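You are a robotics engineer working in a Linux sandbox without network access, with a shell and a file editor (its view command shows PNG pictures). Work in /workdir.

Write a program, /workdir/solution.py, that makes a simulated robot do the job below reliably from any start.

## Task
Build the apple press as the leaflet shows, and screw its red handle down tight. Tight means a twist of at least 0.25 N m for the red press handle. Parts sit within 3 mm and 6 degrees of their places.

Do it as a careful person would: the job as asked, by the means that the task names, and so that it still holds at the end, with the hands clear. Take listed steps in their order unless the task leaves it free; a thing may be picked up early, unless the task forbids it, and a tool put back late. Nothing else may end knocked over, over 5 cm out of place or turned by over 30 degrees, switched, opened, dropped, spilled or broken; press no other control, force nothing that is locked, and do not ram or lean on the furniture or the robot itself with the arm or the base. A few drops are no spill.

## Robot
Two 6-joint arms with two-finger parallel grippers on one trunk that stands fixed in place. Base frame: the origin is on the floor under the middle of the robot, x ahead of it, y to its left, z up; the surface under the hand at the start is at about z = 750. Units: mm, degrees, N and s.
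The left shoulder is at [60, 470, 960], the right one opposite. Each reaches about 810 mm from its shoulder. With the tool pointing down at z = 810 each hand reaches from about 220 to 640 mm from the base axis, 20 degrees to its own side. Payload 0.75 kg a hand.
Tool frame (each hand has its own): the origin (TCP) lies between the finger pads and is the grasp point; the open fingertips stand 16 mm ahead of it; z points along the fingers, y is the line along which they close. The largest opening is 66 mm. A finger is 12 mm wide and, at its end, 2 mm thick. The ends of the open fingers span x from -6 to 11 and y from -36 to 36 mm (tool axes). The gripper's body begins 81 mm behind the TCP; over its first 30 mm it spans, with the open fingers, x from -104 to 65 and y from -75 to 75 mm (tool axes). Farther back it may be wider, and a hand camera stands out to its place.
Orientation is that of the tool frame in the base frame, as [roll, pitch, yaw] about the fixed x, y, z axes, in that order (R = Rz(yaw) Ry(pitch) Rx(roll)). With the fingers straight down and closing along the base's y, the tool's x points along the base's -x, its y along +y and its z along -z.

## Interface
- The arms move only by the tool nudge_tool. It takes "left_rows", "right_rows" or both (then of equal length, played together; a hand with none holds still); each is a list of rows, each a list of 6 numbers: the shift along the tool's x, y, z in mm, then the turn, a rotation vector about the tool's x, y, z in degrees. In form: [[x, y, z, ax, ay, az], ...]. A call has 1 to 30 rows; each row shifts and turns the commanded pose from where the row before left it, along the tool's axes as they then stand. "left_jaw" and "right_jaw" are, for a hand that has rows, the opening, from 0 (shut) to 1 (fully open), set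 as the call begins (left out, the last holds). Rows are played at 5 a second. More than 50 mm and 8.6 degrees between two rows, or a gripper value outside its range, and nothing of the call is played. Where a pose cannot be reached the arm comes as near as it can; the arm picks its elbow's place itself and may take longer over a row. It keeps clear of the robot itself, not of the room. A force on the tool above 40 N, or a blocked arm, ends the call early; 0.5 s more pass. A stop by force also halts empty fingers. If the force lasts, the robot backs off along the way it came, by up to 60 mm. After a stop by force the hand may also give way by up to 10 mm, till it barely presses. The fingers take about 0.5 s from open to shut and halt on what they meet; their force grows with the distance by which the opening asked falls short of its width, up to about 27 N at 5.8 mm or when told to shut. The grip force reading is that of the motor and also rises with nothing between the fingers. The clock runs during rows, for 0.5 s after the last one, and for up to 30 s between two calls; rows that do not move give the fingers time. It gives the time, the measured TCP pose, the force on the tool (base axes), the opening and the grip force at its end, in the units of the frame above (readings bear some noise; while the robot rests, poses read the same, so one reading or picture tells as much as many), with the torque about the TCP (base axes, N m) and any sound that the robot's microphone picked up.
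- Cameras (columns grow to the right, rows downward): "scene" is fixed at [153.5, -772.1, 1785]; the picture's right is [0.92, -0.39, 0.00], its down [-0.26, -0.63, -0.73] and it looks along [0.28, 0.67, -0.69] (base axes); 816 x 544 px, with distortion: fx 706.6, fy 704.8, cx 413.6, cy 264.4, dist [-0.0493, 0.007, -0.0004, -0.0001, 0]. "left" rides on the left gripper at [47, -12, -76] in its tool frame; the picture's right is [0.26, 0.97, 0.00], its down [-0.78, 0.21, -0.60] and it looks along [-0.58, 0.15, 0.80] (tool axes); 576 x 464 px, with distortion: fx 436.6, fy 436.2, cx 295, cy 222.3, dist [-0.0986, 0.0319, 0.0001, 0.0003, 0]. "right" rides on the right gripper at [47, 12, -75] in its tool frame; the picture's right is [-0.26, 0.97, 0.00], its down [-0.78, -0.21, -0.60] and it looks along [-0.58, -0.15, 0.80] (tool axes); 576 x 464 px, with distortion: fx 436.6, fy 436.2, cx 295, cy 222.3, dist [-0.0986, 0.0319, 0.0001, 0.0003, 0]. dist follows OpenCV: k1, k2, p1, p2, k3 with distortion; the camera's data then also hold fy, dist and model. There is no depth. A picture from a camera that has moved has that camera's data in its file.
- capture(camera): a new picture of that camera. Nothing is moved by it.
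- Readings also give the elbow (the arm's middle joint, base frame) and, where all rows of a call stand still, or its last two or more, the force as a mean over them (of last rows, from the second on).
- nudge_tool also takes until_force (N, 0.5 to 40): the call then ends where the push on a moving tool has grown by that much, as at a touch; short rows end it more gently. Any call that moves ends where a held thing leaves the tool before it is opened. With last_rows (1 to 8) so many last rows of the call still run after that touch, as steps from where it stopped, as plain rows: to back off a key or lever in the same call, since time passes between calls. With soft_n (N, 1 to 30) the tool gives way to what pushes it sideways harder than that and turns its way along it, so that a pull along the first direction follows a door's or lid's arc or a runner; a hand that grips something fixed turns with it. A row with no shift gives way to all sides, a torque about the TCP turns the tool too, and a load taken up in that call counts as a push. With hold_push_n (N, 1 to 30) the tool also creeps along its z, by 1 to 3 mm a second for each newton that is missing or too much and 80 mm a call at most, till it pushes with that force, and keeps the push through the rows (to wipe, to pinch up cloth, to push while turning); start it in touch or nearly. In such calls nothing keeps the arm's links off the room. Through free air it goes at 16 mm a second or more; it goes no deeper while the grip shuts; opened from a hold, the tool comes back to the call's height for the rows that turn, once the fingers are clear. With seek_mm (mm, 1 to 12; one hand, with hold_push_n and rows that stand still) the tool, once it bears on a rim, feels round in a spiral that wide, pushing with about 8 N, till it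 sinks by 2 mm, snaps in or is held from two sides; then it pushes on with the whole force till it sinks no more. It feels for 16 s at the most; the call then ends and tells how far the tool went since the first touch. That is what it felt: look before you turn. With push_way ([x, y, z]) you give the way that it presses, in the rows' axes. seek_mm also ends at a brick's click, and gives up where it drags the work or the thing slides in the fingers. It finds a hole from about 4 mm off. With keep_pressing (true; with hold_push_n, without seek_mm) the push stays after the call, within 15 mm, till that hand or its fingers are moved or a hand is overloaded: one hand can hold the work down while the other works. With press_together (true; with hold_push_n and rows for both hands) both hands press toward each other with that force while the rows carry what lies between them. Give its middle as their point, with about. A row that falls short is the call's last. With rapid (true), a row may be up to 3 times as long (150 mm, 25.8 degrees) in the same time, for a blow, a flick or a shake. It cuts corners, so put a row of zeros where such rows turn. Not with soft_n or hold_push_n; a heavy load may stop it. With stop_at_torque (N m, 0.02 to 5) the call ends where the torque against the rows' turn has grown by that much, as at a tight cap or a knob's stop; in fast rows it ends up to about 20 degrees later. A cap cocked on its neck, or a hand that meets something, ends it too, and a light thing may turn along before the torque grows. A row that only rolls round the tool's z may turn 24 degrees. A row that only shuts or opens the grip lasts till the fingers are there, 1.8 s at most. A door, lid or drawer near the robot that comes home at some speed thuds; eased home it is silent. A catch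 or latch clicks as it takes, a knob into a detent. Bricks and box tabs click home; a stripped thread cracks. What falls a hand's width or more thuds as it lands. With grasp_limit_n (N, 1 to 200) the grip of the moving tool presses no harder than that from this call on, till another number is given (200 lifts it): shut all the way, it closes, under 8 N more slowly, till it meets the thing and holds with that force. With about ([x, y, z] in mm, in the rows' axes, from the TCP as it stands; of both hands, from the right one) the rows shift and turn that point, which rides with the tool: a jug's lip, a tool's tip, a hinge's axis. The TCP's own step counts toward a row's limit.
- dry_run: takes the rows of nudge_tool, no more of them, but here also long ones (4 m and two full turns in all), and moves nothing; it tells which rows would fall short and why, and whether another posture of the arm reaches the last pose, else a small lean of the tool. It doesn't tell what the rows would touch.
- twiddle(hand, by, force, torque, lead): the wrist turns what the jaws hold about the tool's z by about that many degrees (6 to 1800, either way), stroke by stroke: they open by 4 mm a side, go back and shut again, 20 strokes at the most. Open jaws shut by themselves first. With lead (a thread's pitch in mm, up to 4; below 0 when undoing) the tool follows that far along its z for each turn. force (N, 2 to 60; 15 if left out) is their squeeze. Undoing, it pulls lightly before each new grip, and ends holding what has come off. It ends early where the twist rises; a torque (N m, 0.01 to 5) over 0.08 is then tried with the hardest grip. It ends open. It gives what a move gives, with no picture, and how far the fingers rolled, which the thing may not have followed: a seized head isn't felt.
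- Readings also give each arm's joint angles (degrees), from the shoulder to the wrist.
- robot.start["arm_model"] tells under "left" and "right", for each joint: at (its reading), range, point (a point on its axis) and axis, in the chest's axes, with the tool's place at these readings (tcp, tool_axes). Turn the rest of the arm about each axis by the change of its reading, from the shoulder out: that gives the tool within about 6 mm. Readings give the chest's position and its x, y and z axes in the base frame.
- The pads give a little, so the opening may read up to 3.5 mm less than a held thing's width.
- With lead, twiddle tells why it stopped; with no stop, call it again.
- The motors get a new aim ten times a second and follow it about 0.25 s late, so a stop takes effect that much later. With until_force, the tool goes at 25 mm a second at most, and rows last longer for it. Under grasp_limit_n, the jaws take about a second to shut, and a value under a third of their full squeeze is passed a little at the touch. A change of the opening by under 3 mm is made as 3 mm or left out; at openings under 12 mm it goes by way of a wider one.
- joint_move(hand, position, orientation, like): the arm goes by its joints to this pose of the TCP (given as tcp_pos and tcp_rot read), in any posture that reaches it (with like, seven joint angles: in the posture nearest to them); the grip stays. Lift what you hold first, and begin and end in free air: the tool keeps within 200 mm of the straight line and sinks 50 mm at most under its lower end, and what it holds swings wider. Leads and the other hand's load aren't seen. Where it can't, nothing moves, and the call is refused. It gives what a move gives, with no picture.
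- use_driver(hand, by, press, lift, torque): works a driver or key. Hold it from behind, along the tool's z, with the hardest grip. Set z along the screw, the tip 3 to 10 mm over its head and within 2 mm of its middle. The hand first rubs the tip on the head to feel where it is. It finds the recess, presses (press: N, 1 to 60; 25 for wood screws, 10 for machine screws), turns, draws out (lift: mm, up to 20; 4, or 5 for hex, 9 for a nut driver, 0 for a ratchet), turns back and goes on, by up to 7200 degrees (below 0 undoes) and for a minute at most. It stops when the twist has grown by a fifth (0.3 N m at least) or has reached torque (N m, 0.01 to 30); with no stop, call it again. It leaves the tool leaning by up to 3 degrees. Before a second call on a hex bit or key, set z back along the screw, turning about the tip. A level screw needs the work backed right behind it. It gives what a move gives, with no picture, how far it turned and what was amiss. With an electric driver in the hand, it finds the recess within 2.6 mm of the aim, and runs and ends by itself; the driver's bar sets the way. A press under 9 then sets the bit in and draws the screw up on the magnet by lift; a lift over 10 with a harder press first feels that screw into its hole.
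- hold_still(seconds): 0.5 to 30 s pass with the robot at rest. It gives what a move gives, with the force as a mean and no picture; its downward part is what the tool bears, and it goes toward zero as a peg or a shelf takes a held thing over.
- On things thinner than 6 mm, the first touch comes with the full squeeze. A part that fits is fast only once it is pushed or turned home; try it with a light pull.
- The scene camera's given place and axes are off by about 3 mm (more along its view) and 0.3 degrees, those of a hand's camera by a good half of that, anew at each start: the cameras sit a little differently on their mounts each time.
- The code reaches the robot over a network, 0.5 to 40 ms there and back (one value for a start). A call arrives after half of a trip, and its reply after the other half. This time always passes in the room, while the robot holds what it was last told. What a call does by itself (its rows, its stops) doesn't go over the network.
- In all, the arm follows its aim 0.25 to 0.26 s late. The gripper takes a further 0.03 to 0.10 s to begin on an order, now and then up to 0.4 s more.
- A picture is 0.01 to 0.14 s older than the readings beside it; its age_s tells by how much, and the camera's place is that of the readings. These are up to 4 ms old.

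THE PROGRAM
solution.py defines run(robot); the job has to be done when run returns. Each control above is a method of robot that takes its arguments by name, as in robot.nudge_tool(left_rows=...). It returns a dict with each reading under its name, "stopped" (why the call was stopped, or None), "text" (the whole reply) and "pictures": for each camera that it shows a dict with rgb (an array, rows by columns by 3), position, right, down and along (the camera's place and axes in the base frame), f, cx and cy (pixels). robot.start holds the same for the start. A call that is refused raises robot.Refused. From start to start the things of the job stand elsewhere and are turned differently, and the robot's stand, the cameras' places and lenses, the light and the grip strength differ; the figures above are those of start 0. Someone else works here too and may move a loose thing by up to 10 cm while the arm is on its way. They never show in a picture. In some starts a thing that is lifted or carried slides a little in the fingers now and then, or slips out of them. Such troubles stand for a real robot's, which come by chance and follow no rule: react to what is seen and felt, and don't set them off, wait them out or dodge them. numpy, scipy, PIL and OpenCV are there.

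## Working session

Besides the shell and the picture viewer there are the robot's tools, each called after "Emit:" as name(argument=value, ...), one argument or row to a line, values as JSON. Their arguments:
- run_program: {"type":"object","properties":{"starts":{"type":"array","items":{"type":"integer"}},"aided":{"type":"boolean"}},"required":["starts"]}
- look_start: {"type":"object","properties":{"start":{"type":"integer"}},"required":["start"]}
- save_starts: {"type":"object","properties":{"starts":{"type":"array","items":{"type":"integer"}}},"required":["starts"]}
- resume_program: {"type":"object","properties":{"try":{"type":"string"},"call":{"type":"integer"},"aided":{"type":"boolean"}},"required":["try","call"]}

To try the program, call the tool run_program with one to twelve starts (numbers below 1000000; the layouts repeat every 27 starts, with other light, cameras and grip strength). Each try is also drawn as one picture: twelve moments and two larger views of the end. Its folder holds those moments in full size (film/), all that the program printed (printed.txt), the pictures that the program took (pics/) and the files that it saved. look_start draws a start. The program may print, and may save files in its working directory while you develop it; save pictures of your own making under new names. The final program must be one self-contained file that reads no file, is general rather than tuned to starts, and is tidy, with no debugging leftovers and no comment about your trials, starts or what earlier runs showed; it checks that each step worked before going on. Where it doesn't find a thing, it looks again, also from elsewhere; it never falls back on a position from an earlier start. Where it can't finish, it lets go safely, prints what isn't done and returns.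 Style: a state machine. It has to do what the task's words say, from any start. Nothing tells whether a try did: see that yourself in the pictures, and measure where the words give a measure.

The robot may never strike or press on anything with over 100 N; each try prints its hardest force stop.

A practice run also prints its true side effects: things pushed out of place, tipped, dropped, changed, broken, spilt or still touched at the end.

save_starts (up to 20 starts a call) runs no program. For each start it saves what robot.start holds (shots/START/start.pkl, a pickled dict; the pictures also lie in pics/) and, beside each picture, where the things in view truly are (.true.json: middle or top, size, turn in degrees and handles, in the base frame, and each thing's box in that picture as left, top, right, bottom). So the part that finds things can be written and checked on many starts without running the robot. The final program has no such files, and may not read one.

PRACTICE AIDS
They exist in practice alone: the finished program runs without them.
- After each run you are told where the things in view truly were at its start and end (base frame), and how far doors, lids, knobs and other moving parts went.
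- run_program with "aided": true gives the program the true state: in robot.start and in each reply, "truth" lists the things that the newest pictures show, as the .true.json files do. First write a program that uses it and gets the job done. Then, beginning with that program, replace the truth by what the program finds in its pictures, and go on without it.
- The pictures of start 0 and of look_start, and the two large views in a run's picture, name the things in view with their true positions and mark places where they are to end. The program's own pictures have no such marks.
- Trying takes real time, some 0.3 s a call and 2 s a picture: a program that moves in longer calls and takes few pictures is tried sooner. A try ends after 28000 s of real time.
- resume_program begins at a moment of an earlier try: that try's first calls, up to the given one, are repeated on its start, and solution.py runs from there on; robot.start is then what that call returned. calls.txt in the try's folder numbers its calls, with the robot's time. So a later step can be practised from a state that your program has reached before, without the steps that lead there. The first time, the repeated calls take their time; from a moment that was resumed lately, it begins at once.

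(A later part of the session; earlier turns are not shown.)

```bash
cd /workdir && ls && wc -l src/*.py
```

```text
bak
build.py
bundle.py
cal.pkl
dev.py
devtail.py
devv.py
ed.py
ex1.py
ex2.py
ex3.py
ex4.py
exb.py
hk1.py
hk2.py
hk3.py
kin.py
lg.sh
mock.py
mont.py
p1.py
p2.py
p3.py
p4.py
p5.py
pics
plot.py
runs
shots
show.py
solution.py
src
standT.pkl
start0
t1.py
t10.py
t11.py
t12.py
t13.py
t14.py
t15.py
t16.py
t17.py
t18.py
t19.py
t2.py
t20.py
t21.py
t22.py
t23.py
t24.py
t25.py
t3.py
t4.py
t5.py
t6.py
t7.py
t7b.py
t8.py
t9.py
v
   210 src/a_geom.py
   133 src/b_parts.py
   226 src/c_vision.py
   113 src/d_kinematics.py
    79 src/e_belief.py
   219 src/f_arm.py
   310 src/g_bench.py
   147 src/h_find.py
   173 src/i_plan.py
   443 src/j_job.py
     5 src/z_run.py
  2058 total
```

```bash
cd /workdir && cat src/j_job.py
```

```text
# ---------------------------------------------------------------- the job

IN_HAND = (1.4, 0.4, 1.6, 0.7, 2.5, 0.7)
SLID = (5.0, 0.5, 6.0, 0.5, 10.0, 0.5)
TRIES, STROKES = 16, 24
OVER_BAR, SHORT, STROKE_END, TWIST = 42.0, 30.0, 120.0, 0.55


class Job:
    """A state machine: each state is a method that does one step, checks it and gives the next state."""

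    def __init__(self, robot):
        self.bench = Bench(robot)
        self.finder, self.planner = Finder(self.bench), Planner(self.bench)
        self.part = self.seat = self.move = self.near = None
        self.slots, self.troubles, self.tries, self.views = list(SLOTS), 0, 0, []
        self.strokes, self.tight = 0, False

    def run(self, state):
        while state:
            try:
                state = self.step(state)
            except Exception as trouble:
                print(f'{state.__name__}: {trouble}')
                self.troubles += 1
                self.tries += 1
                state = self.recover if self.tries < TRIES else self.give_up if self.tries < TRIES + 4 else None
        undone = [part.name for part in self.bench.parts if not part.seated]
        if undone:
            print('Not in place: ' + ', '.join(undone) + '.')
        print('The press is built and its handle is tight.' if self.tight else 'The handle is not screwed tight.')

    def step(self, state):
        return state()

    # ------------------------------------------------------------ getting to know the table

    def survey(self):
        bench, finder = self.bench, self.finder
        fixed = [bench.stand, bench.mat, bench.rack]
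        for picture, camera in finder.tour():
            for thing in fixed + bench.parts:
                if thing.T is None and thing.name != 'stave':
                    finder.spot(picture, camera, thing, finder.area(), least=0.95 if camera is bench.scene else 1.2)
            if all(thing.T is not None for thing in fixed):
                return self.calibrate
        raise Trouble('the stand, the mat or the rack is not found')

    def calibrate(self):
        """Each hand looks at the fixed things from several sides, which shows its joints' errors."""
        bench = self.bench
        for arm in bench.arms:
            earlier = []
            for mark in (bench.stand, bench.rack) * 2 + (bench.stand,):
                if bench.view(arm, mark, (240, 300, 370), earlier):
                    bench.look(arm.camera)
                    earlier.append(arm.q)
        return self.choose

    # ------------------------------------------------------------ one part after the other

    def choose(self):
        bench = self.bench
        waiting = [part for part in bench.parts if not part.seated]
        self.move, self.near, self.tries, self.views = None, None, 0, []
        if not waiting:
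            return self.screw
        self.part = waiting[0]
        name, height = self.part.name, SEATS[self.part.name]
        if name == 'stave':
            self.slots.sort(key=lambda T: -norm((bench.floor.pose() @ T)[:2, 3] - SHOULDERS['left'][:2]))
            self.seat = Place(bench.floor, self.slots[0], (0, 180), [20], 102, True)
            return self.plan
        gates = [SPINDLE + 4 - height] + [COLLAR + 4 - height] * (name in ('pan', 'floor'))
        spout = turn('z', 180 + wrap(yaw_of(bench.stand.T), 90) - yaw_of(bench.stand.T))
        spins = ANGLES[ANGLES % {'pan': 360, 'floor': 90}.get(name, 15) == 0]
        self.seat = Place(bench.stand, shift(z=height) @ spout, spins, gates, None, True)
        if name == 'hoop':
            self.seat = Place(bench.floor, shift(z=height - SEATS['floor']), spins, [21], gates[0] + HOVER, True)
        return self.inspect if self.part.T is not None else self.search

    def inspect(self):
        """A close look at the part, to see how it lies and what lies by it."""
        bench, finder, part = self.bench, self.finder, self.part
        at = part.pose()[:3, 3]
        arm, near = bench.nearer(at), 140 + 1.1 * part.kind.shape.radius
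        if bench.view(arm, part, (near, near + 35), self.views):
            self.views.append(arm.q)
            picture = bench.look(arm.camera)
            finder.review(picture, arm.camera, at, part)
            if part.name == 'stave' and part.parent is bench.rack:
                if bench.measure(picture, arm.camera, part).good:
                    return self.plan
            elif finder.spot(picture, arm.camera, part, finder.area(at), tilt_of(part.pose()) > 50):
                return self.plan
        self.near = part.lose()
        return self.search

    def search(self):
        """Looks for a part whose place is not known."""
        finder = self.finder
        self.spend()
        for picture, camera in finder.tour(self.near):
            if finder.spot(picture, camera, self.part, finder.area(), True, 1.05):
                self.views = []
                return self.inspect
        raise Trouble(f'the {self.part.name} is not found')

    def spend(self):
        """Counts a try at the present part."""
        self.tries += 1
        if self.tries >= TRIES:
            raise Trouble(f'too many tries at the {self.part.name}')

    def plan(self):
        self.spend()
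        parts = [part for part in self.bench.parts if part.name == self.part.name and not part.seated]
        strays = [part for part in parts if part.parent is not self.bench.rack]
        self.move = self.planner.plan(strays or parts, self.seat)
        self.part, self.views = self.move.part, []
        return self.approach

    def approach(self):
        """Takes the hand over the part for a last look at it."""
        bench, finder, move = self.bench, self.finder, self.move
        arm, part = move.arm, move.part
        at = part.pose()[:3, 3]
        hover = joints_like(arm.side, part.pose() @ move.grasp @ shift(z=-BACK_OFF), move.pick_posture)
        wide = bench.clearance(arm, hover[None], bench.obstacles(), WIDEST)[0] > 8
        bench.visit(arm, hover, WIDEST if wide else move.opening, [move.pick_posture])
        picture = bench.look(arm.camera)
        if not bench.measure(picture, arm.camera, part).good:
            raise Trouble(f'the {part.name} is not where it was')
        return self.plan if finder.review(picture, arm.camera, at, part) else self.grasp

    def take(self, opening):
        """Goes in with the jaws this wide, and shuts them on the part."""
        move = self.move
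        arm, part = move.arm, move.part
        tool = part.pose() @ move.grasp
        self.bench.open(arm, opening)
        arm.settle(tool @ shift(z=-BACK_OFF), tool @ shift(z=-22), within=2.5)
        arm.settle(tool, within=1.3)
        arm.jaws(0)
        if not move.width - 4.5 < arm.opening < move.width + 3 or arm.opening < 0.6:
            arm.jaws(opening)
            raise Trouble(f'the fingers missed the {part.name}')
        part.put(arm, inv(move.grasp), self.play(IN_HAND), move.grasp)
        arm.held, move.width = part, arm.opening
        return tool

    def grasp(self):
        self.move.arm.glide(shift(z=LIFT) @ self.take(self.move.opening), step=7)
        return self.carry

    def play(self, spread):
        """How loosely a part sits in the fingers: the farther off its middle it is held, the more it droops."""
        droop = 0.08 * abs(inv(self.move.grasp)[1, 3]) + 1.0 * (self.move.part.name != 'stave')
        return np.add(spread, (0, 0, 0, droop, droop / 3, droop / 3))

    def tool(self, height, offset=np.eye(4)):
        """The tool's pose that puts the held part this high over its place."""
        return self.move.place.pose() @ shift(z=height) @ offset @ inv(self.move.part.T)

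    def hover(self, height, within):
        self.move.arm.settle(self.tool(height), within=within, point=self.move.part.T[:3, 3])

    def height(self):
        return (inv(self.move.place.pose()) @ self.move.part.pose())[2, 3]

    def holding(self):
        return self.move.arm.opening > max(0.5 * self.move.width, self.move.width - 5)

    def carry(self):
        """Takes the part over its place, and the other hand to where it can watch."""
        bench, move = self.bench, self.move
        arm, part, place = move.arm, move.part, move.place
        heights = (place.rise, place.gates[-1] + 8, move.drop)
        postures = [joints_like(arm.side, self.tool(height), move.place_posture) for height in heights]
        bench.travel(arm, postures[0], postures[1:])
        if not self.holding():
            raise Trouble(f'the {part.name} has left the fingers')
        cases = [(part, place.pose() @ shift(z=height), arm.bodies(q)) for height, q in zip(heights[:2], postures)]
        cases.append((place.parent, place.parent.pose(), arm.bodies(postures[0])))
        leaving = joints_like(arm.side, self.tool(0) @ shift(z=-BACK_OFF), postures[2])
        watcher = bench.other(arm)
        q = bench.viewpoint(watcher, cases[:2 + (place.parent is not bench.mat)], (200, 250, 310, 380),
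                            arm.bodies(postures[2]) + arm.bodies(leaving, WIDEST), self.views)
        if q is None:
            raise Trouble(f'no view of the held {part.name}')
        self.views.append(q)
        bench.visit(watcher, q)
        bench.travel(arm, postures[0])
        return self.align

    def watch(self):
        """Measures the held part with the other hand's camera and, if that shows little of it, with the hand's own."""
        bench, part, arm = self.bench, self.move.part, self.move.arm
        pictures, seen = {}, 0
        for slid in (False, True):
            if slid:
                part.loosen(self.play(SLID), inv(part.T))
            for camera in [bench.other(arm).camera] + [arm.camera] * int(arm.opening > 15):
                if seen < 65:
                    pictures[camera] = pictures.get(camera) or bench.look(camera)
                    fit = bench.measure(pictures[camera], camera, part, *((0.66, 36) if slid else (0.55, 24)))
                    seen += fit.count * fit.good
            if seen:
                return pictures[bench.other(arm).camera]
        raise Trouble(f'the held {part.name} is not seen')

    def align(self):
        bench, move = self.bench, self.move
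        picture = self.watch()
        slid = twist(move.part.T @ move.grasp)
        crowded = not move.place.final and self.finder.review(picture, bench.other(move.arm).camera,
                                                              move.place.pose()[:3, 3], move.part)
        if crowded or norm(slid[:3]) > 5 or norm(slid[3:]) > 8:
            return self.redirect
        self.hover(move.place.rise, 2.0)
        return self.lower

    def redirect(self):
        """Finds the way on for the part as it now sits in the fingers: to its seat or, after many tries, aside."""
        move, bench = self.move, self.bench
        self.spend()
        seats = [self.seat] * (move.arm is bench.left and move.place.final and len(self.views) < 4)
        onward = self.planner.onward(move, seats) or self.planner.onward(move, self.planner.stages(move.part))
        if onward is None:
            raise Trouble(f'no place for the held {move.part.name}')
        self.move = onward
        return self.carry

    def sink(self, height, push=0.0):
        """Lowers the part in short stages; False where it meets something on the way."""
        arm = self.move.arm
        stages = np.linspace(self.height(), height, int(abs(self.height() - height) / 30) + 2)[1:]
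        for stage in stages:
            for _ in range(2):
                stopped = arm.glide(self.tool(stage), step=7, push=push * (stage == height), free=height > self.move.drop)
                if not self.holding():
                    raise Trouble(f'the {self.move.part.name} has left the fingers')
                if stopped:
                    raise Trouble(f'the {self.move.part.name} has met something')
                if self.height() < stage + 4:
                    break
            else:
                return False
        return True

    def wiggle(self, height):
        """Works the part about a little under a light push; True once it has gone down."""
        arm = self.move.arm
        for reach in (1.5, 3.0):
            level = self.height() - 5
            arm.glide(*[self.tool(level, small(np.r_[reach * c, reach * s, 0, reach * s / 2, -reach * c / 2, reach * c * s * 2]))
                        for c, s, _ in circle(1, 0, 8)], free=False)
            if self.height() < level + 2 and self.sink(height, 3):
                return True
        return False

    def lower(self):
        place, drop = self.move.place, self.move.drop
        for gate, then in zip(place.gates, place.gates[1:] + [0]):
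            if gate == place.gates[-1] and place.rise > gate + 40:
                if not self.sink(gate + 6):
                    raise Trouble('stuck on the way')
                self.watch()
            self.hover(gate, 0.9)
            goal = then + 6 if then else drop
            if not (self.sink(goal, 3 * (then == 0)) or self.wiggle(goal)):
                raise Trouble(f'the {self.move.part.name} is stuck {self.height():.0f} mm over its place')
        return self.release

    def release(self):
        move = self.move
        arm, part = move.arm, move.part
        arm.glide(arm.pose(), free=False)
        arm.jaws(release_opening(move.width + 1))
        arm.held = None
        part.put(move.place.parent, move.place.T, (0.8, 0.8, 3, 1.2, 1.2, 2))
        arm.glide(arm.pose() @ shift(z=-BACK_OFF), step=6)
        return self.check

    def check(self):
        """Looks whether the part is in its place; from elsewhere too, if it does not seem so."""
        bench, part, place = self.bench, self.move.part, self.move.place
        arm, views = bench.other(self.move.arm), []
        for attempt in range(3):
            if attempt:
                part.put(place.parent, place.T, (1, 1, 5, 3, 3, 3))
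                bench.park(bench.other(arm))
                bench.view(arm, part, (200, 250, 310), views)
            views.append(arm.q)
            good = bench.measure(bench.look(arm.camera), arm.camera, part).good
            off = twist(inv(place.T) @ part.T)
            if good and abs(off[2]) < 3.2 and norm(off[3:5]) < 4:
                break
            if not place.final and part.name != 'stave':
                self.views = []
                return self.inspect
            arm = bench.other(arm) if attempt else arm
        else:
            if good and norm(off[:2]) < 4 and self.tries < TRIES / 2:
                return self.reseat
            if not good or abs(off[2]) > 6:
                raise Trouble(f'the {part.name} is not in its place')
        if part.name == 'stave':
            part.put(place.parent, place.T, IN_SLOT)
        if not place.final:
            return self.plan
        part.seated = True
        self.slots = self.slots[part.name == 'stave':]
        return self.choose

    def reseat(self):
        """Takes hold of a part that has not gone all the way down, and works it home."""
        move = self.move
        self.spend()
        opening = release_opening(move.width + 3)
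        hover = move.part.pose() @ move.grasp @ shift(z=-BACK_OFF)
        self.bench.visit(move.arm, joints_like(move.arm.side, hover, move.place_posture), opening)
        self.take(opening)
        self.wiggle(move.drop / 2)
        return self.release

    # ------------------------------------------------------------ the handle

    def fork(self):
        """The tool's pose, unrolled, with its open fingers astride the handle; it leans only as far as it must."""
        left = self.bench.left
        at = apply(self.bench.handle.pose(), (0, 0, BAR))
        out = at - SHOULDERS['left']
        for lean in range(0, 31, 2):
            F = pose(at) @ turn('z', np.arctan2(out[1], out[0]) / RAD) @ turn('y', 180 - lean)
            F = F @ shift(z=35 * np.sin(lean * RAD) - 2)
            if left.slack(joints_for('left', np.array([F, F @ shift(z=-OVER_BAR)]), False)).min() > 14 - lean / 3:
                return F
        raise Trouble('the handle is out of reach')

    def astride(self, F):
        """The roll at which the fingers can go down on both sides of the bar, a little short of it."""
        x, y, _ = self.bench.handle.pose()[:3, 0] @ F[:3, :3]
        return wrap(np.arctan2(y, x) / RAD + 60 - SHORT - STROKE_END + 160, 180) + STROKE_END - 160

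    def rolled(self, F):
        return yaw_of(inv(F) @ self.bench.left.pose())

    def gap(self):
        """Looks at the handle; gives its height over the washer."""
        bench = self.bench
        if not any([bench.measure(bench.look(arm.camera), arm.camera, bench.handle, 0.6, 30).good for arm in bench.arms]):
            raise Trouble('the handle is not seen on the spindle')
        return (inv(bench.stand.pose()) @ bench.handle.pose())[2, 3] - SCREWED

    def screw(self):
        """Takes the open hand over the handle."""
        bench = self.bench
        F = self.fork()
        bench.visit(bench.left, joints_for('left', F @ turn('z', self.astride(F)) @ shift(z=-OVER_BAR), False))
        return self.stroke

    def stroke(self):
        """Half a turn: the fingers go down astride the bar and push it round; near the end, step by step."""
        bench, arm, handle = self.bench, self.bench.left, self.bench.handle
        gap, F = self.gap(), self.fork()
        self.strokes += 1
        if self.strokes > STROKES:
            self.tries = TRIES
            raise Trouble('the handle does not go down')
        start = at = self.rolled(F) + wrap(self.astride(F) - self.rolled(F), 180)
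        arm.settle(F @ turn('z', at) @ shift(z=-OVER_BAR), F @ turn('z', at), within=2)
        borne = 0.0
        while at < STROKE_END and borne < TWIST:
            step = 3 if borne > 0.2 else 12 if gap < 1.8 else 360
            at, before = min(at + step, STROKE_END), at
            borne = arm.roll(F, before, at, stop_at_torque=TWIST)
        at = self.rolled(F)
        turned = max(0, at - start - SHORT)
        T = inv(bench.stand.pose()) @ handle.pose()
        handle.put(bench.stand, shift(z=T[2, 3] - PITCH * turned / 360) @ turn('z', yaw_of(T) - turned), (0.3, 0.3, 0.6, 1, 1, 8))
        arm.glide(F @ turn('z', at - SHORT), F @ turn('z', at - SHORT) @ shift(z=-OVER_BAR))
        if TWIST <= borne < np.inf:
            return self.finish
        F = self.fork()
        arm.roll(F @ shift(z=-OVER_BAR), at - SHORT, self.astride(F))
        return self.stroke

    def finish(self):
        gap = self.gap()
        if gap > 2.5:
            raise Trouble(f'the handle is stiff {gap:.0f} mm over the washer')
        self.tight = True
        return self.withdraw

    def withdraw(self):
        for arm in self.bench.arms:
            self.bench.park(arm)
        return None

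    # ------------------------------------------------------------ when a step has not worked

    def back_off(self, arm):
        """Draws an empty hand back along its fingers, if it is close to something."""
        if self.bench.clearance(arm, arm.q[None], self.bench.obstacles())[0] < 10:
            arm.glide(arm.pose() @ shift(z=-BACK_OFF), step=6)

    def recover(self):
        """Gets the hands free, and goes on from what is known now."""
        bench, move, part = self.bench, self.move, self.part
        if self.tight:
            return self.withdraw
        if part is None:
            return self.survey
        if move and move.arm.held and self.holding():
            if self.height() < move.place.rise - 5 and self.views:
                move.arm.glide(shift(z=move.place.rise - self.height()) @ move.arm.pose(), step=7)
            part.loosen(self.play(IN_HAND), inv(part.T))
            return self.redirect
        self.views = []
        if move and move.arm.held:
            self.near, move.arm.held = part.lose(), None
        for arm in bench.arms:
            self.back_off(arm)
        if part.seated:
            part.loosen((0, 0, 1, 0, 0, 30))
            return self.screw
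        return self.inspect if part.T is not None else self.search

    def give_up(self):
        """Puts down what is held, as low over a free place as can be, and withdraws."""
        move = self.move
        if move and move.arm.held and self.holding():
            self.move = self.planner.onward(move, self.planner.stages(move.part))
            if self.move:
                self.bench.travel(move.arm, joints_like(move.arm.side, self.tool(self.move.place.rise), self.move.place_posture))
                self.sink(self.move.drop)
                self.release()
        for arm in self.bench.arms:
            self.back_off(arm)
        return self.withdraw
```

```bash
cd /workdir && cat src/a_geom.py src/b_parts.py
```

```text
"""Builds the apple press: pan, slotted floor, twelve staves, hoop, piston, washer, handle."""
import itertools
from collections import namedtuple

import cv2
import numpy as np
from numpy.linalg import inv, norm
from scipy.sparse.csgraph import dijkstra
from scipy.spatial import ConvexHull
from scipy.spatial.transform import Rotation

# ---------------------------------------------------------------- poses (4 x 4, mm and degrees)

UP = np.array([0.0, 0.0, 1.0])
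RAD = np.pi / 180


def pose(p=(0, 0, 0), R=None):
    T = np.eye(4)
    T[:3, 3] = p
    if R is not None:
        T[:3, :3] = R
    return T


def shift(x=0.0, y=0.0, z=0.0):
    return pose((x, y, z))


def turn(axis, degrees):
    c, s = np.cos(degrees * RAD), np.sin(degrees * RAD)
    i, j = {'x': (1, 2), 'y': (2, 0), 'z': (0, 1)}[axis]
    T = np.tile(np.eye(4), np.shape(degrees) + (1, 1))
    T[..., i, i] = T[..., j, j] = c
    T[..., i, j], T[..., j, i] = -s, s
    return T


def apply(T, points):
    if T.ndim == 2:
        return np.asarray(points) @ T[:3, :3].T + T[:3, 3]
    return points @ np.swapaxes(T[..., :3, :3], -1, -2) + T[..., None, :3, 3]


def unit(v):
    return v / np.maximum(norm(v, axis=-1, keepdims=True), 1e-9)


def skew(v):
    return np.array([[0, -v[2], v[1]], [v[2], 0, -v[0]], [-v[1], v[0], 0]])


def small(d):
    """The pose of a twist: three shifts in mm and a rotation vector in degrees."""
    return pose(d[:3], cv2.Rodrigues(np.array(d[3:], float) * RAD)[0])


def twist(T):
    return np.r_[T[:3, 3], Rotation.from_matrix(T[:3, :3]).as_rotvec(degrees=True)]


def adjoint(T):
    """Carries a small twist from the frame T into T's parent frame."""
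    A = np.zeros((6, 6))
    A[:3, :3] = A[3:, 3:] = T[:3, :3]
    A[:3, 3:] = skew(T[:3, 3]) @ T[:3, :3] * RAD
    return A


def blend(A, B, s):
    return A @ small(s * twist(inv(A) @ B))


def wrap(degrees, period=360.0):
    return (degrees + period / 2) % period - period / 2


def yaw_of(T):
    return np.arctan2(T[1, 0] - T[0, 1], T[0, 0] + T[1, 1]) / RAD


def tilt_of(T):
    return np.arccos(np.clip(T[2, 2], -1, 1)) / RAD


# ---------------------------------------------------------------- shapes

def circle(r, z, n=24):
    a = np.arange(n) * 2 * np.pi / n
    return np.c_[r * np.cos(a), r * np.sin(a), np.full(n, float(z))]


def rectangle(w, h, z, corner=0.0):
    if not corner:
        return np.array([[w, h, 0], [-w, h, 0], [-w, -h, 0], [w, -h, 0]]) / 2 + [0, 0, z]
    arc = circle(corner, 0, 16)
    middles = rectangle(w - 2 * corner, h - 2 * corner, z)
    return np.vstack([m + arc[np.arange(4 * k, 4 * k + 5) % 16] for k, m in enumerate(middles)])


def box(x0, x1, y0, y1, z0, z1):
    return np.array(list(itertools.product((x0, x1), (y0, y1), (z0, z1))), float)


class Shape:
    """A body as convex solids (they hide and obstruct) and the edges that a camera sees."""

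    def __init__(self, step=4.0):
        self.step = step
        self.planes, self.first, self.limbs, self.blobs, self.solids = np.zeros((0, 4)), [], [], [], []
        self.points, self.tangents, self.corners = (np.zeros((0, 3)) for _ in range(3))

    def solid(self, *corners):
        corners = np.vstack(corners)
        hull = ConvexHull(corners)
        self.first.append(len(self.planes))
        self.planes = np.vstack([self.planes, np.unique(hull.equations.round(4), axis=0)])
        self.solids.append(corners[hull.vertices])
        self.corners = np.vstack(self.solids)
        self.middle = (self.corners.min(axis=0) + self.corners.max(axis=0)) / 2
        self.radius = norm(self.corners - self.middle, axis=1).max()
        return self

    def edge(self, points, tangents):
        self.points = np.vstack([self.points, points])
        self.tangents = np.vstack([self.tangents, unit(np.broadcast_to(tangents, points.shape))])
        return self

    def line(self, a, b):
        a, b = np.asarray(a, float), np.asarray(b, float)
        n = max(1, round(norm(b - a) / self.step))
        return self.edge(a + (np.arange(n)[:, None] + 0.5) / n * (b - a), b - a)

    def loop(self, corners):
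        for a, b in zip(corners, np.roll(corners, -1, axis=0)):
            self.line(a, b)
        return self

    def rim(self, r, z):
        points = circle(r, z, max(16, round(2 * np.pi * r / self.step)))
        return self.edge(points, np.cross(UP, points))

    def sides(self, low, high):
        for a, b in zip(low, high):
            self.line(a, b)
        return self

    def rod(self, r0, z0, r1, z1, T=np.eye(4)):
        """A round side whose ends are no edges."""
        self.limbs.append((r0, z0, r1, z1, T))
        return self.solid(apply(T, circle(r0, z0)), apply(T, circle(r1, z1)))

    def blob(self, *corners):
        """A rounded solid, of which only the silhouette shows."""
        self.blobs.append(self.solid(*corners).solids[-1])
        return self

    def drum(self, r, z0, z1, top=None):
        top = r if top is None else top
        return self.rim(r, z0).rim(top, z1).rod(r, z0, top, z1)

    def ring(self, r, bore, z0, z1):
        self.rim(r, z0).rim(r, z1).rim(bore, z0).rim(bore, z1).limbs.append((r, z0, r, z1, np.eye(4)))
        rings = [circle(r, z0), circle(r, z1), circle(bore * 1.009, z0), circle(bore * 1.009, z1)]
        for k in range(24):
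            self.solid(*[ring[[k - 1, k]] for ring in rings])
        return self

    def outline(self, eye):
        """Points and tangents of all edges, with the limbs of round sides as seen from eye."""
        points, tangents = [self.points], [self.tangents]
        for r0, z0, r1, z1, T in self.limbs:
            x, y, z = (eye - T[:3, 3]) @ T[:3, :3]
            r = r0 + (r1 - r0) * (z - z0) / (z1 - z0)
            if abs(r) >= np.hypot(x, y):
                continue
            n = max(1, round((z1 - z0) / self.step))
            for a in np.arctan2(y, x) + np.array([1, -1]) * np.arccos(r / np.hypot(x, y)):
                low, high = apply(T, [[r0 * np.cos(a), r0 * np.sin(a), z0], [r1 * np.cos(a), r1 * np.sin(a), z1]])
                points.append(low + (np.arange(n)[:, None] + 0.5) / n * (high - low))
                tangents.append(np.tile(unit(high - low), (n, 1)))
        for corners in self.blobs:
            ahead = corners.mean(axis=0) - eye
            flat = (corners - eye) * (ahead @ ahead / np.maximum((corners - eye) @ ahead, 1))[:, None]
            ring = ConvexHull(flat @ np.linalg.svd(ahead[None])[2][1:].T).vertices
            ring = np.r_[ring, ring[0]]
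            ways = np.diff(flat[ring], axis=0)
            ends = np.r_[0, np.cumsum(norm(ways, axis=1))]
            at = np.arange(0, min(ends[-1], 600), self.step)
            points.append(np.array([np.interp(at, ends, axis) for axis in corners[ring].T]).T)
            tangents.append(unit(ways[np.searchsorted(ends, at, 'right') - 1]))
        return np.vstack(points), np.vstack(tangents)

    def distance(self, points):
        heights = points @ self.planes[:, :3].T + self.planes[:, 3]
        return np.maximum.reduceat(heights, self.first, axis=1).min(axis=1)

    def hides(self, eye, points, grow):
        """Which points lie behind the solids, each grown by grow mm, as seen from eye."""
        way = points - eye
        nearest = np.clip(way @ (self.middle - eye) / (way ** 2).sum(axis=1), 0, 1)
        hidden = norm(eye + nearest[:, None] * way - self.middle, axis=1) < self.radius + 2 * abs(grow)
        if hidden.any():
            rate = way[hidden] @ self.planes[:, :3].T
            rate[np.abs(rate) < 1e-9] = 1e-9
            at = (grow - self.planes[:, :3] @ eye - self.planes[:, 3]) / rate
            enter = np.maximum.reduceat(np.where(rate < 0, at, 0.0), self.first, axis=1)
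            leave = np.minimum.reduceat(np.where(rate > 0, at, 1.0), self.first, axis=1)
            hidden[hidden] = (np.maximum(enter, 0) < np.minimum(leave, 1)).any(axis=1)
        return hidden


# ---------------------------------------------------------------- the kit (z = 0 under each part)

TABLE, MAT = 750.0, 12.0
SPINDLE, COLLAR = 170.6, 62.3
SLOTS = [turn('z', 30 * k) @ shift(52.0) for k in range(12)]
HOLES = [shift(55 * i - 27.5, 45 * j - 112.5) for j in range(6) for i in range(2)]
RACK, BAR = 18.0, 23.2
SEATS = {'pan': 30.0, 'floor': 34.0, 'stave': 34.0, 'hoop': 107.5, 'piston': 64.0, 'washer': 146.0,
         'handle': 166.0}
SCREWED, PITCH = 156.0, 1.75


def mat_shape():
    low, high = rectangle(340, 846, -MAT), rectangle(340, 846, 0)
    return Shape(12).solid(low, high).loop(high)


def stand_shape():
    foot, top = rectangle(162, 162, 0.8, 25.2), rectangle(155.7, 155.7, 11.2, 22.7)
    low, high = rectangle(18.2, 18.2, 30), rectangle(18.2, 18.2, 57.3)
    shape = Shape().solid(foot, top).loop(foot).loop(top).drum(66.3, 11.2, 30, 58.3)
    shape.solid(low, high, rectangle(11, 11, COLLAR)).loop(low).loop(high).sides(low, high)
    return shape.rod(5.8, COLLAR, 5.8, SPINDLE - 2.2).rod(5.8, SPINDLE - 2.2, 3.85, SPINDLE).rim(3.85, SPINDLE)


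def rack_shape():
    top = rectangle(84.2, 269.2, RACK, 12.2)
    shape = Shape().solid(rectangle(84.2, 269.2, 0, 12.2), top).loop(top)
    for hole in HOLES:
        shape.loop(apply(hole, rectangle(11.5, 23.6, RACK)))
    return shape


def stave_shape(shape=None, T=np.eye(4)):
    foot, low, high, top = (apply(T, rectangle(*r)) for r in ((4.6, 16.6, 0), (8, 20, 2.2), (8, 20, 87.8), (4.6, 16.6, 90)))
    return (shape or Shape(3)).solid(foot, low, high, top).loop(foot).loop(low).loop(high).loop(top).sides(low, high)


def full_rack_shape():
    shape = rack_shape()
    for hole in HOLES:
        stave_shape(shape, hole)
    return shape


def pan_shape():
    shape = Shape().ring(80, 76.3, 3.6, 20).solid(circle(80, 0), circle(80, 3.6)).loop(rectangle(18.6, 18.6, 3.6))
    lower = np.abs(np.hypot(*shape.points[:, :2].T) - 80) < 0.1
    shape.points[lower & (shape.points[:, 2] < 4), 2] = 0
    for y in (-11.2, -9.7, 9.7, 11.2):
        shape.line((80, y, 19), (107.5, y, 19))
    return shape.solid(box(79, 107.5, -11.2, 11.2, 4, 19))


def floor_shape():
    shape = Shape(3).drum(65.7, 0, 16).drum(17.4, 16, 30).loop(rectangle(18.6, 18.6, 30))
    for slot in SLOTS:
        shape.loop(apply(slot, rectangle(10.65, 22.7, 16)))
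    return shape


def handle_shape():
    dome = [circle(14.45 * np.cos(a * RAD), 28.2 + 3.5 * np.sin(a * RAD)) for a in (-30, 0, 30, 55, 75)]
    ends = [rectangle(w, w, way * x, w / 2 - 2) for way in (1, -1) for w, x in ((12, 46), (9.7, 48.8), (4.8, 50))]
    bar = apply(shift(z=BAR) @ turn('y', 90), np.vstack(ends))
    return Shape(2.5).rim(14.4, 0).rod(14.4, 0, 14.4, 28.2).blob(*dome).blob(bar)


# A way to hold a part: the tool's pose in the part's frame, the width between the fingers,
# how good it is, and how high over its place the part has to be let go.
Hold = namedtuple('Hold', 'T width merit drop')


def grips(width, lowest, leans, across=0.0, merit=0.0, drop=0.0):
    """Holds from above. The fingers close along the part's x axis, turned by across, and reach down to lowest."""
    found = []
    for lean, roll in itertools.product(leans, (0, 180)):
        T = turn('z', across + 90) @ turn('y', 180 + lean) @ turn('z', roll) @ shift(-2.5, 0, -8)
        tips = apply(T, [[-6, 0, 16], [11, 0, 16]])
        found.append(Hold(shift(z=lowest - tips[:, 2].min()) @ T, width, merit - 0.03 * abs(lean), drop))
    return found


def wall_grips(r, bore, top, lowest, leans):
    """Holds on a round wall; the inner finger spans a chord of it."""
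    found = []
    flanks = np.linspace([[-5, 0, 16], [10, 0, 16]], [[-9, 0, -48], [24, 0, -48]], 64).reshape(-1, 3)
    for hold in grips(r - bore, lowest, leans):
        inside = apply(hold.T, flanks)
        ends = np.percentile(inside[inside[:, 2] < top, 1], (0, 100))
        chord = np.sqrt(bore ** 2 - (np.ptp(ends) / 2) ** 2)
        found.append(hold._replace(T=shift((r + chord) / 2, -ends.mean()) @ hold.T, width=round(r - chord)))
    return found


class Kind:
    """A kind of part: its shape, its colour at some points inside it, and how it can be held."""

    def __init__(self, shape, colour, core, period, kg=0.0, holds=(), sides=15):
        self.shape, self.colour, self.core = shape, colour, np.array(core, float)
        self.period, self.kg, self.holds, self.sides = period, kg, holds, sides


# Colours are ranges of log(red / green) and log(green / blue).
MAT_HUE = np.array([-0.155, -0.12])
GREY, BLUE, GREEN = (-0.1, 0.09, -0.09, 0.1), (-0.7, -0.08, -0.6, -0.06), (-1.2, -0.1, 0.05, 1.0)
WOOD, BRASS, RED = (0.09, 0.6, 0.12, 0.9), (0.0, 0.55, 0.42, 3.0), (0.5, 3.0, -0.4, 0.45)
LEANS = (0, 12, 22, 32, 42, 52, -12, -22, -32, -42, -52)
ROUND = 0

KINDS = {
    'mat': Kind(mat_shape(), BLUE, [(x, y, 0) for x in (-155, 0, 155) for y in np.linspace(-408, 408, 9)], 180),
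    'stand': Kind(stand_shape(), GREEN, np.vstack([circle(40, 27, 8), rectangle(120, 120, 9)]), 90),
    'rack': Kind(rack_shape(), BLUE, [], 180),
    'full rack': Kind(full_rack_shape(), WOOD, [apply(T, (0, 0, z)) for T in HOLES for z in (45, 75)], 180),
    'pan': Kind(pan_shape(), GREY, np.vstack([circle(30, 4, 6), circle(60, 4, 10)]), 360, 0.15,
                wall_grips(80, 76.3, 20, 6, LEANS + (62, -62))),
    'floor': Kind(floor_shape(), GREY, np.vstack([circle(30, 16, 6), circle(60, 12, 10)]), 90, 0.15,
                  grips(34.8, 17.5, (46, 52, 58, -46, -52, -58))),
    'stave': Kind(stave_shape(), WOOD, [(0, y, z) for y in (-5, 5) for z in (25, 45, 65, 82)], 180, 0.01,
                  grips(8, 68, LEANS) + grips(20, 77.5, LEANS, across=90, merit=-2.5, drop=10), 180),
    'hoop': Kind(Shape().ring(61.8, 43.2, 0, 19.3), GREY, circle(52.5, 19, 16), ROUND, 0.15,
                 wall_grips(61.8, 43.2, 19.3, 3, LEANS + (62, -62))),
    'piston': Kind(Shape(3).drum(42, 0, 9).drum(12.85, 9, 82).rim(6.35, 82), GREEN,
                   np.vstack([circle(30, 8, 8), [(0, 0, z) for z in (30, 50, 70)]]), ROUND, 0.1,
                   grips(25.7, 60, LEANS + (62, -62))),
    'washer': Kind(Shape(2).drum(16, 0, 10).rim(7.4, 10), BRASS, circle(11.5, 8, 8), ROUND, 0.04,
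                   grips(32, 1.5, LEANS, drop=13)),
    'handle': Kind(handle_shape(), RED, [(x, 0, 23) for x in (-42, -30, -18, 0, 18, 30, 42)] + [(0, 0, 10)], 180, 0.04,
                   grips(28.8, 6, LEANS, across=90), 180),
}
```

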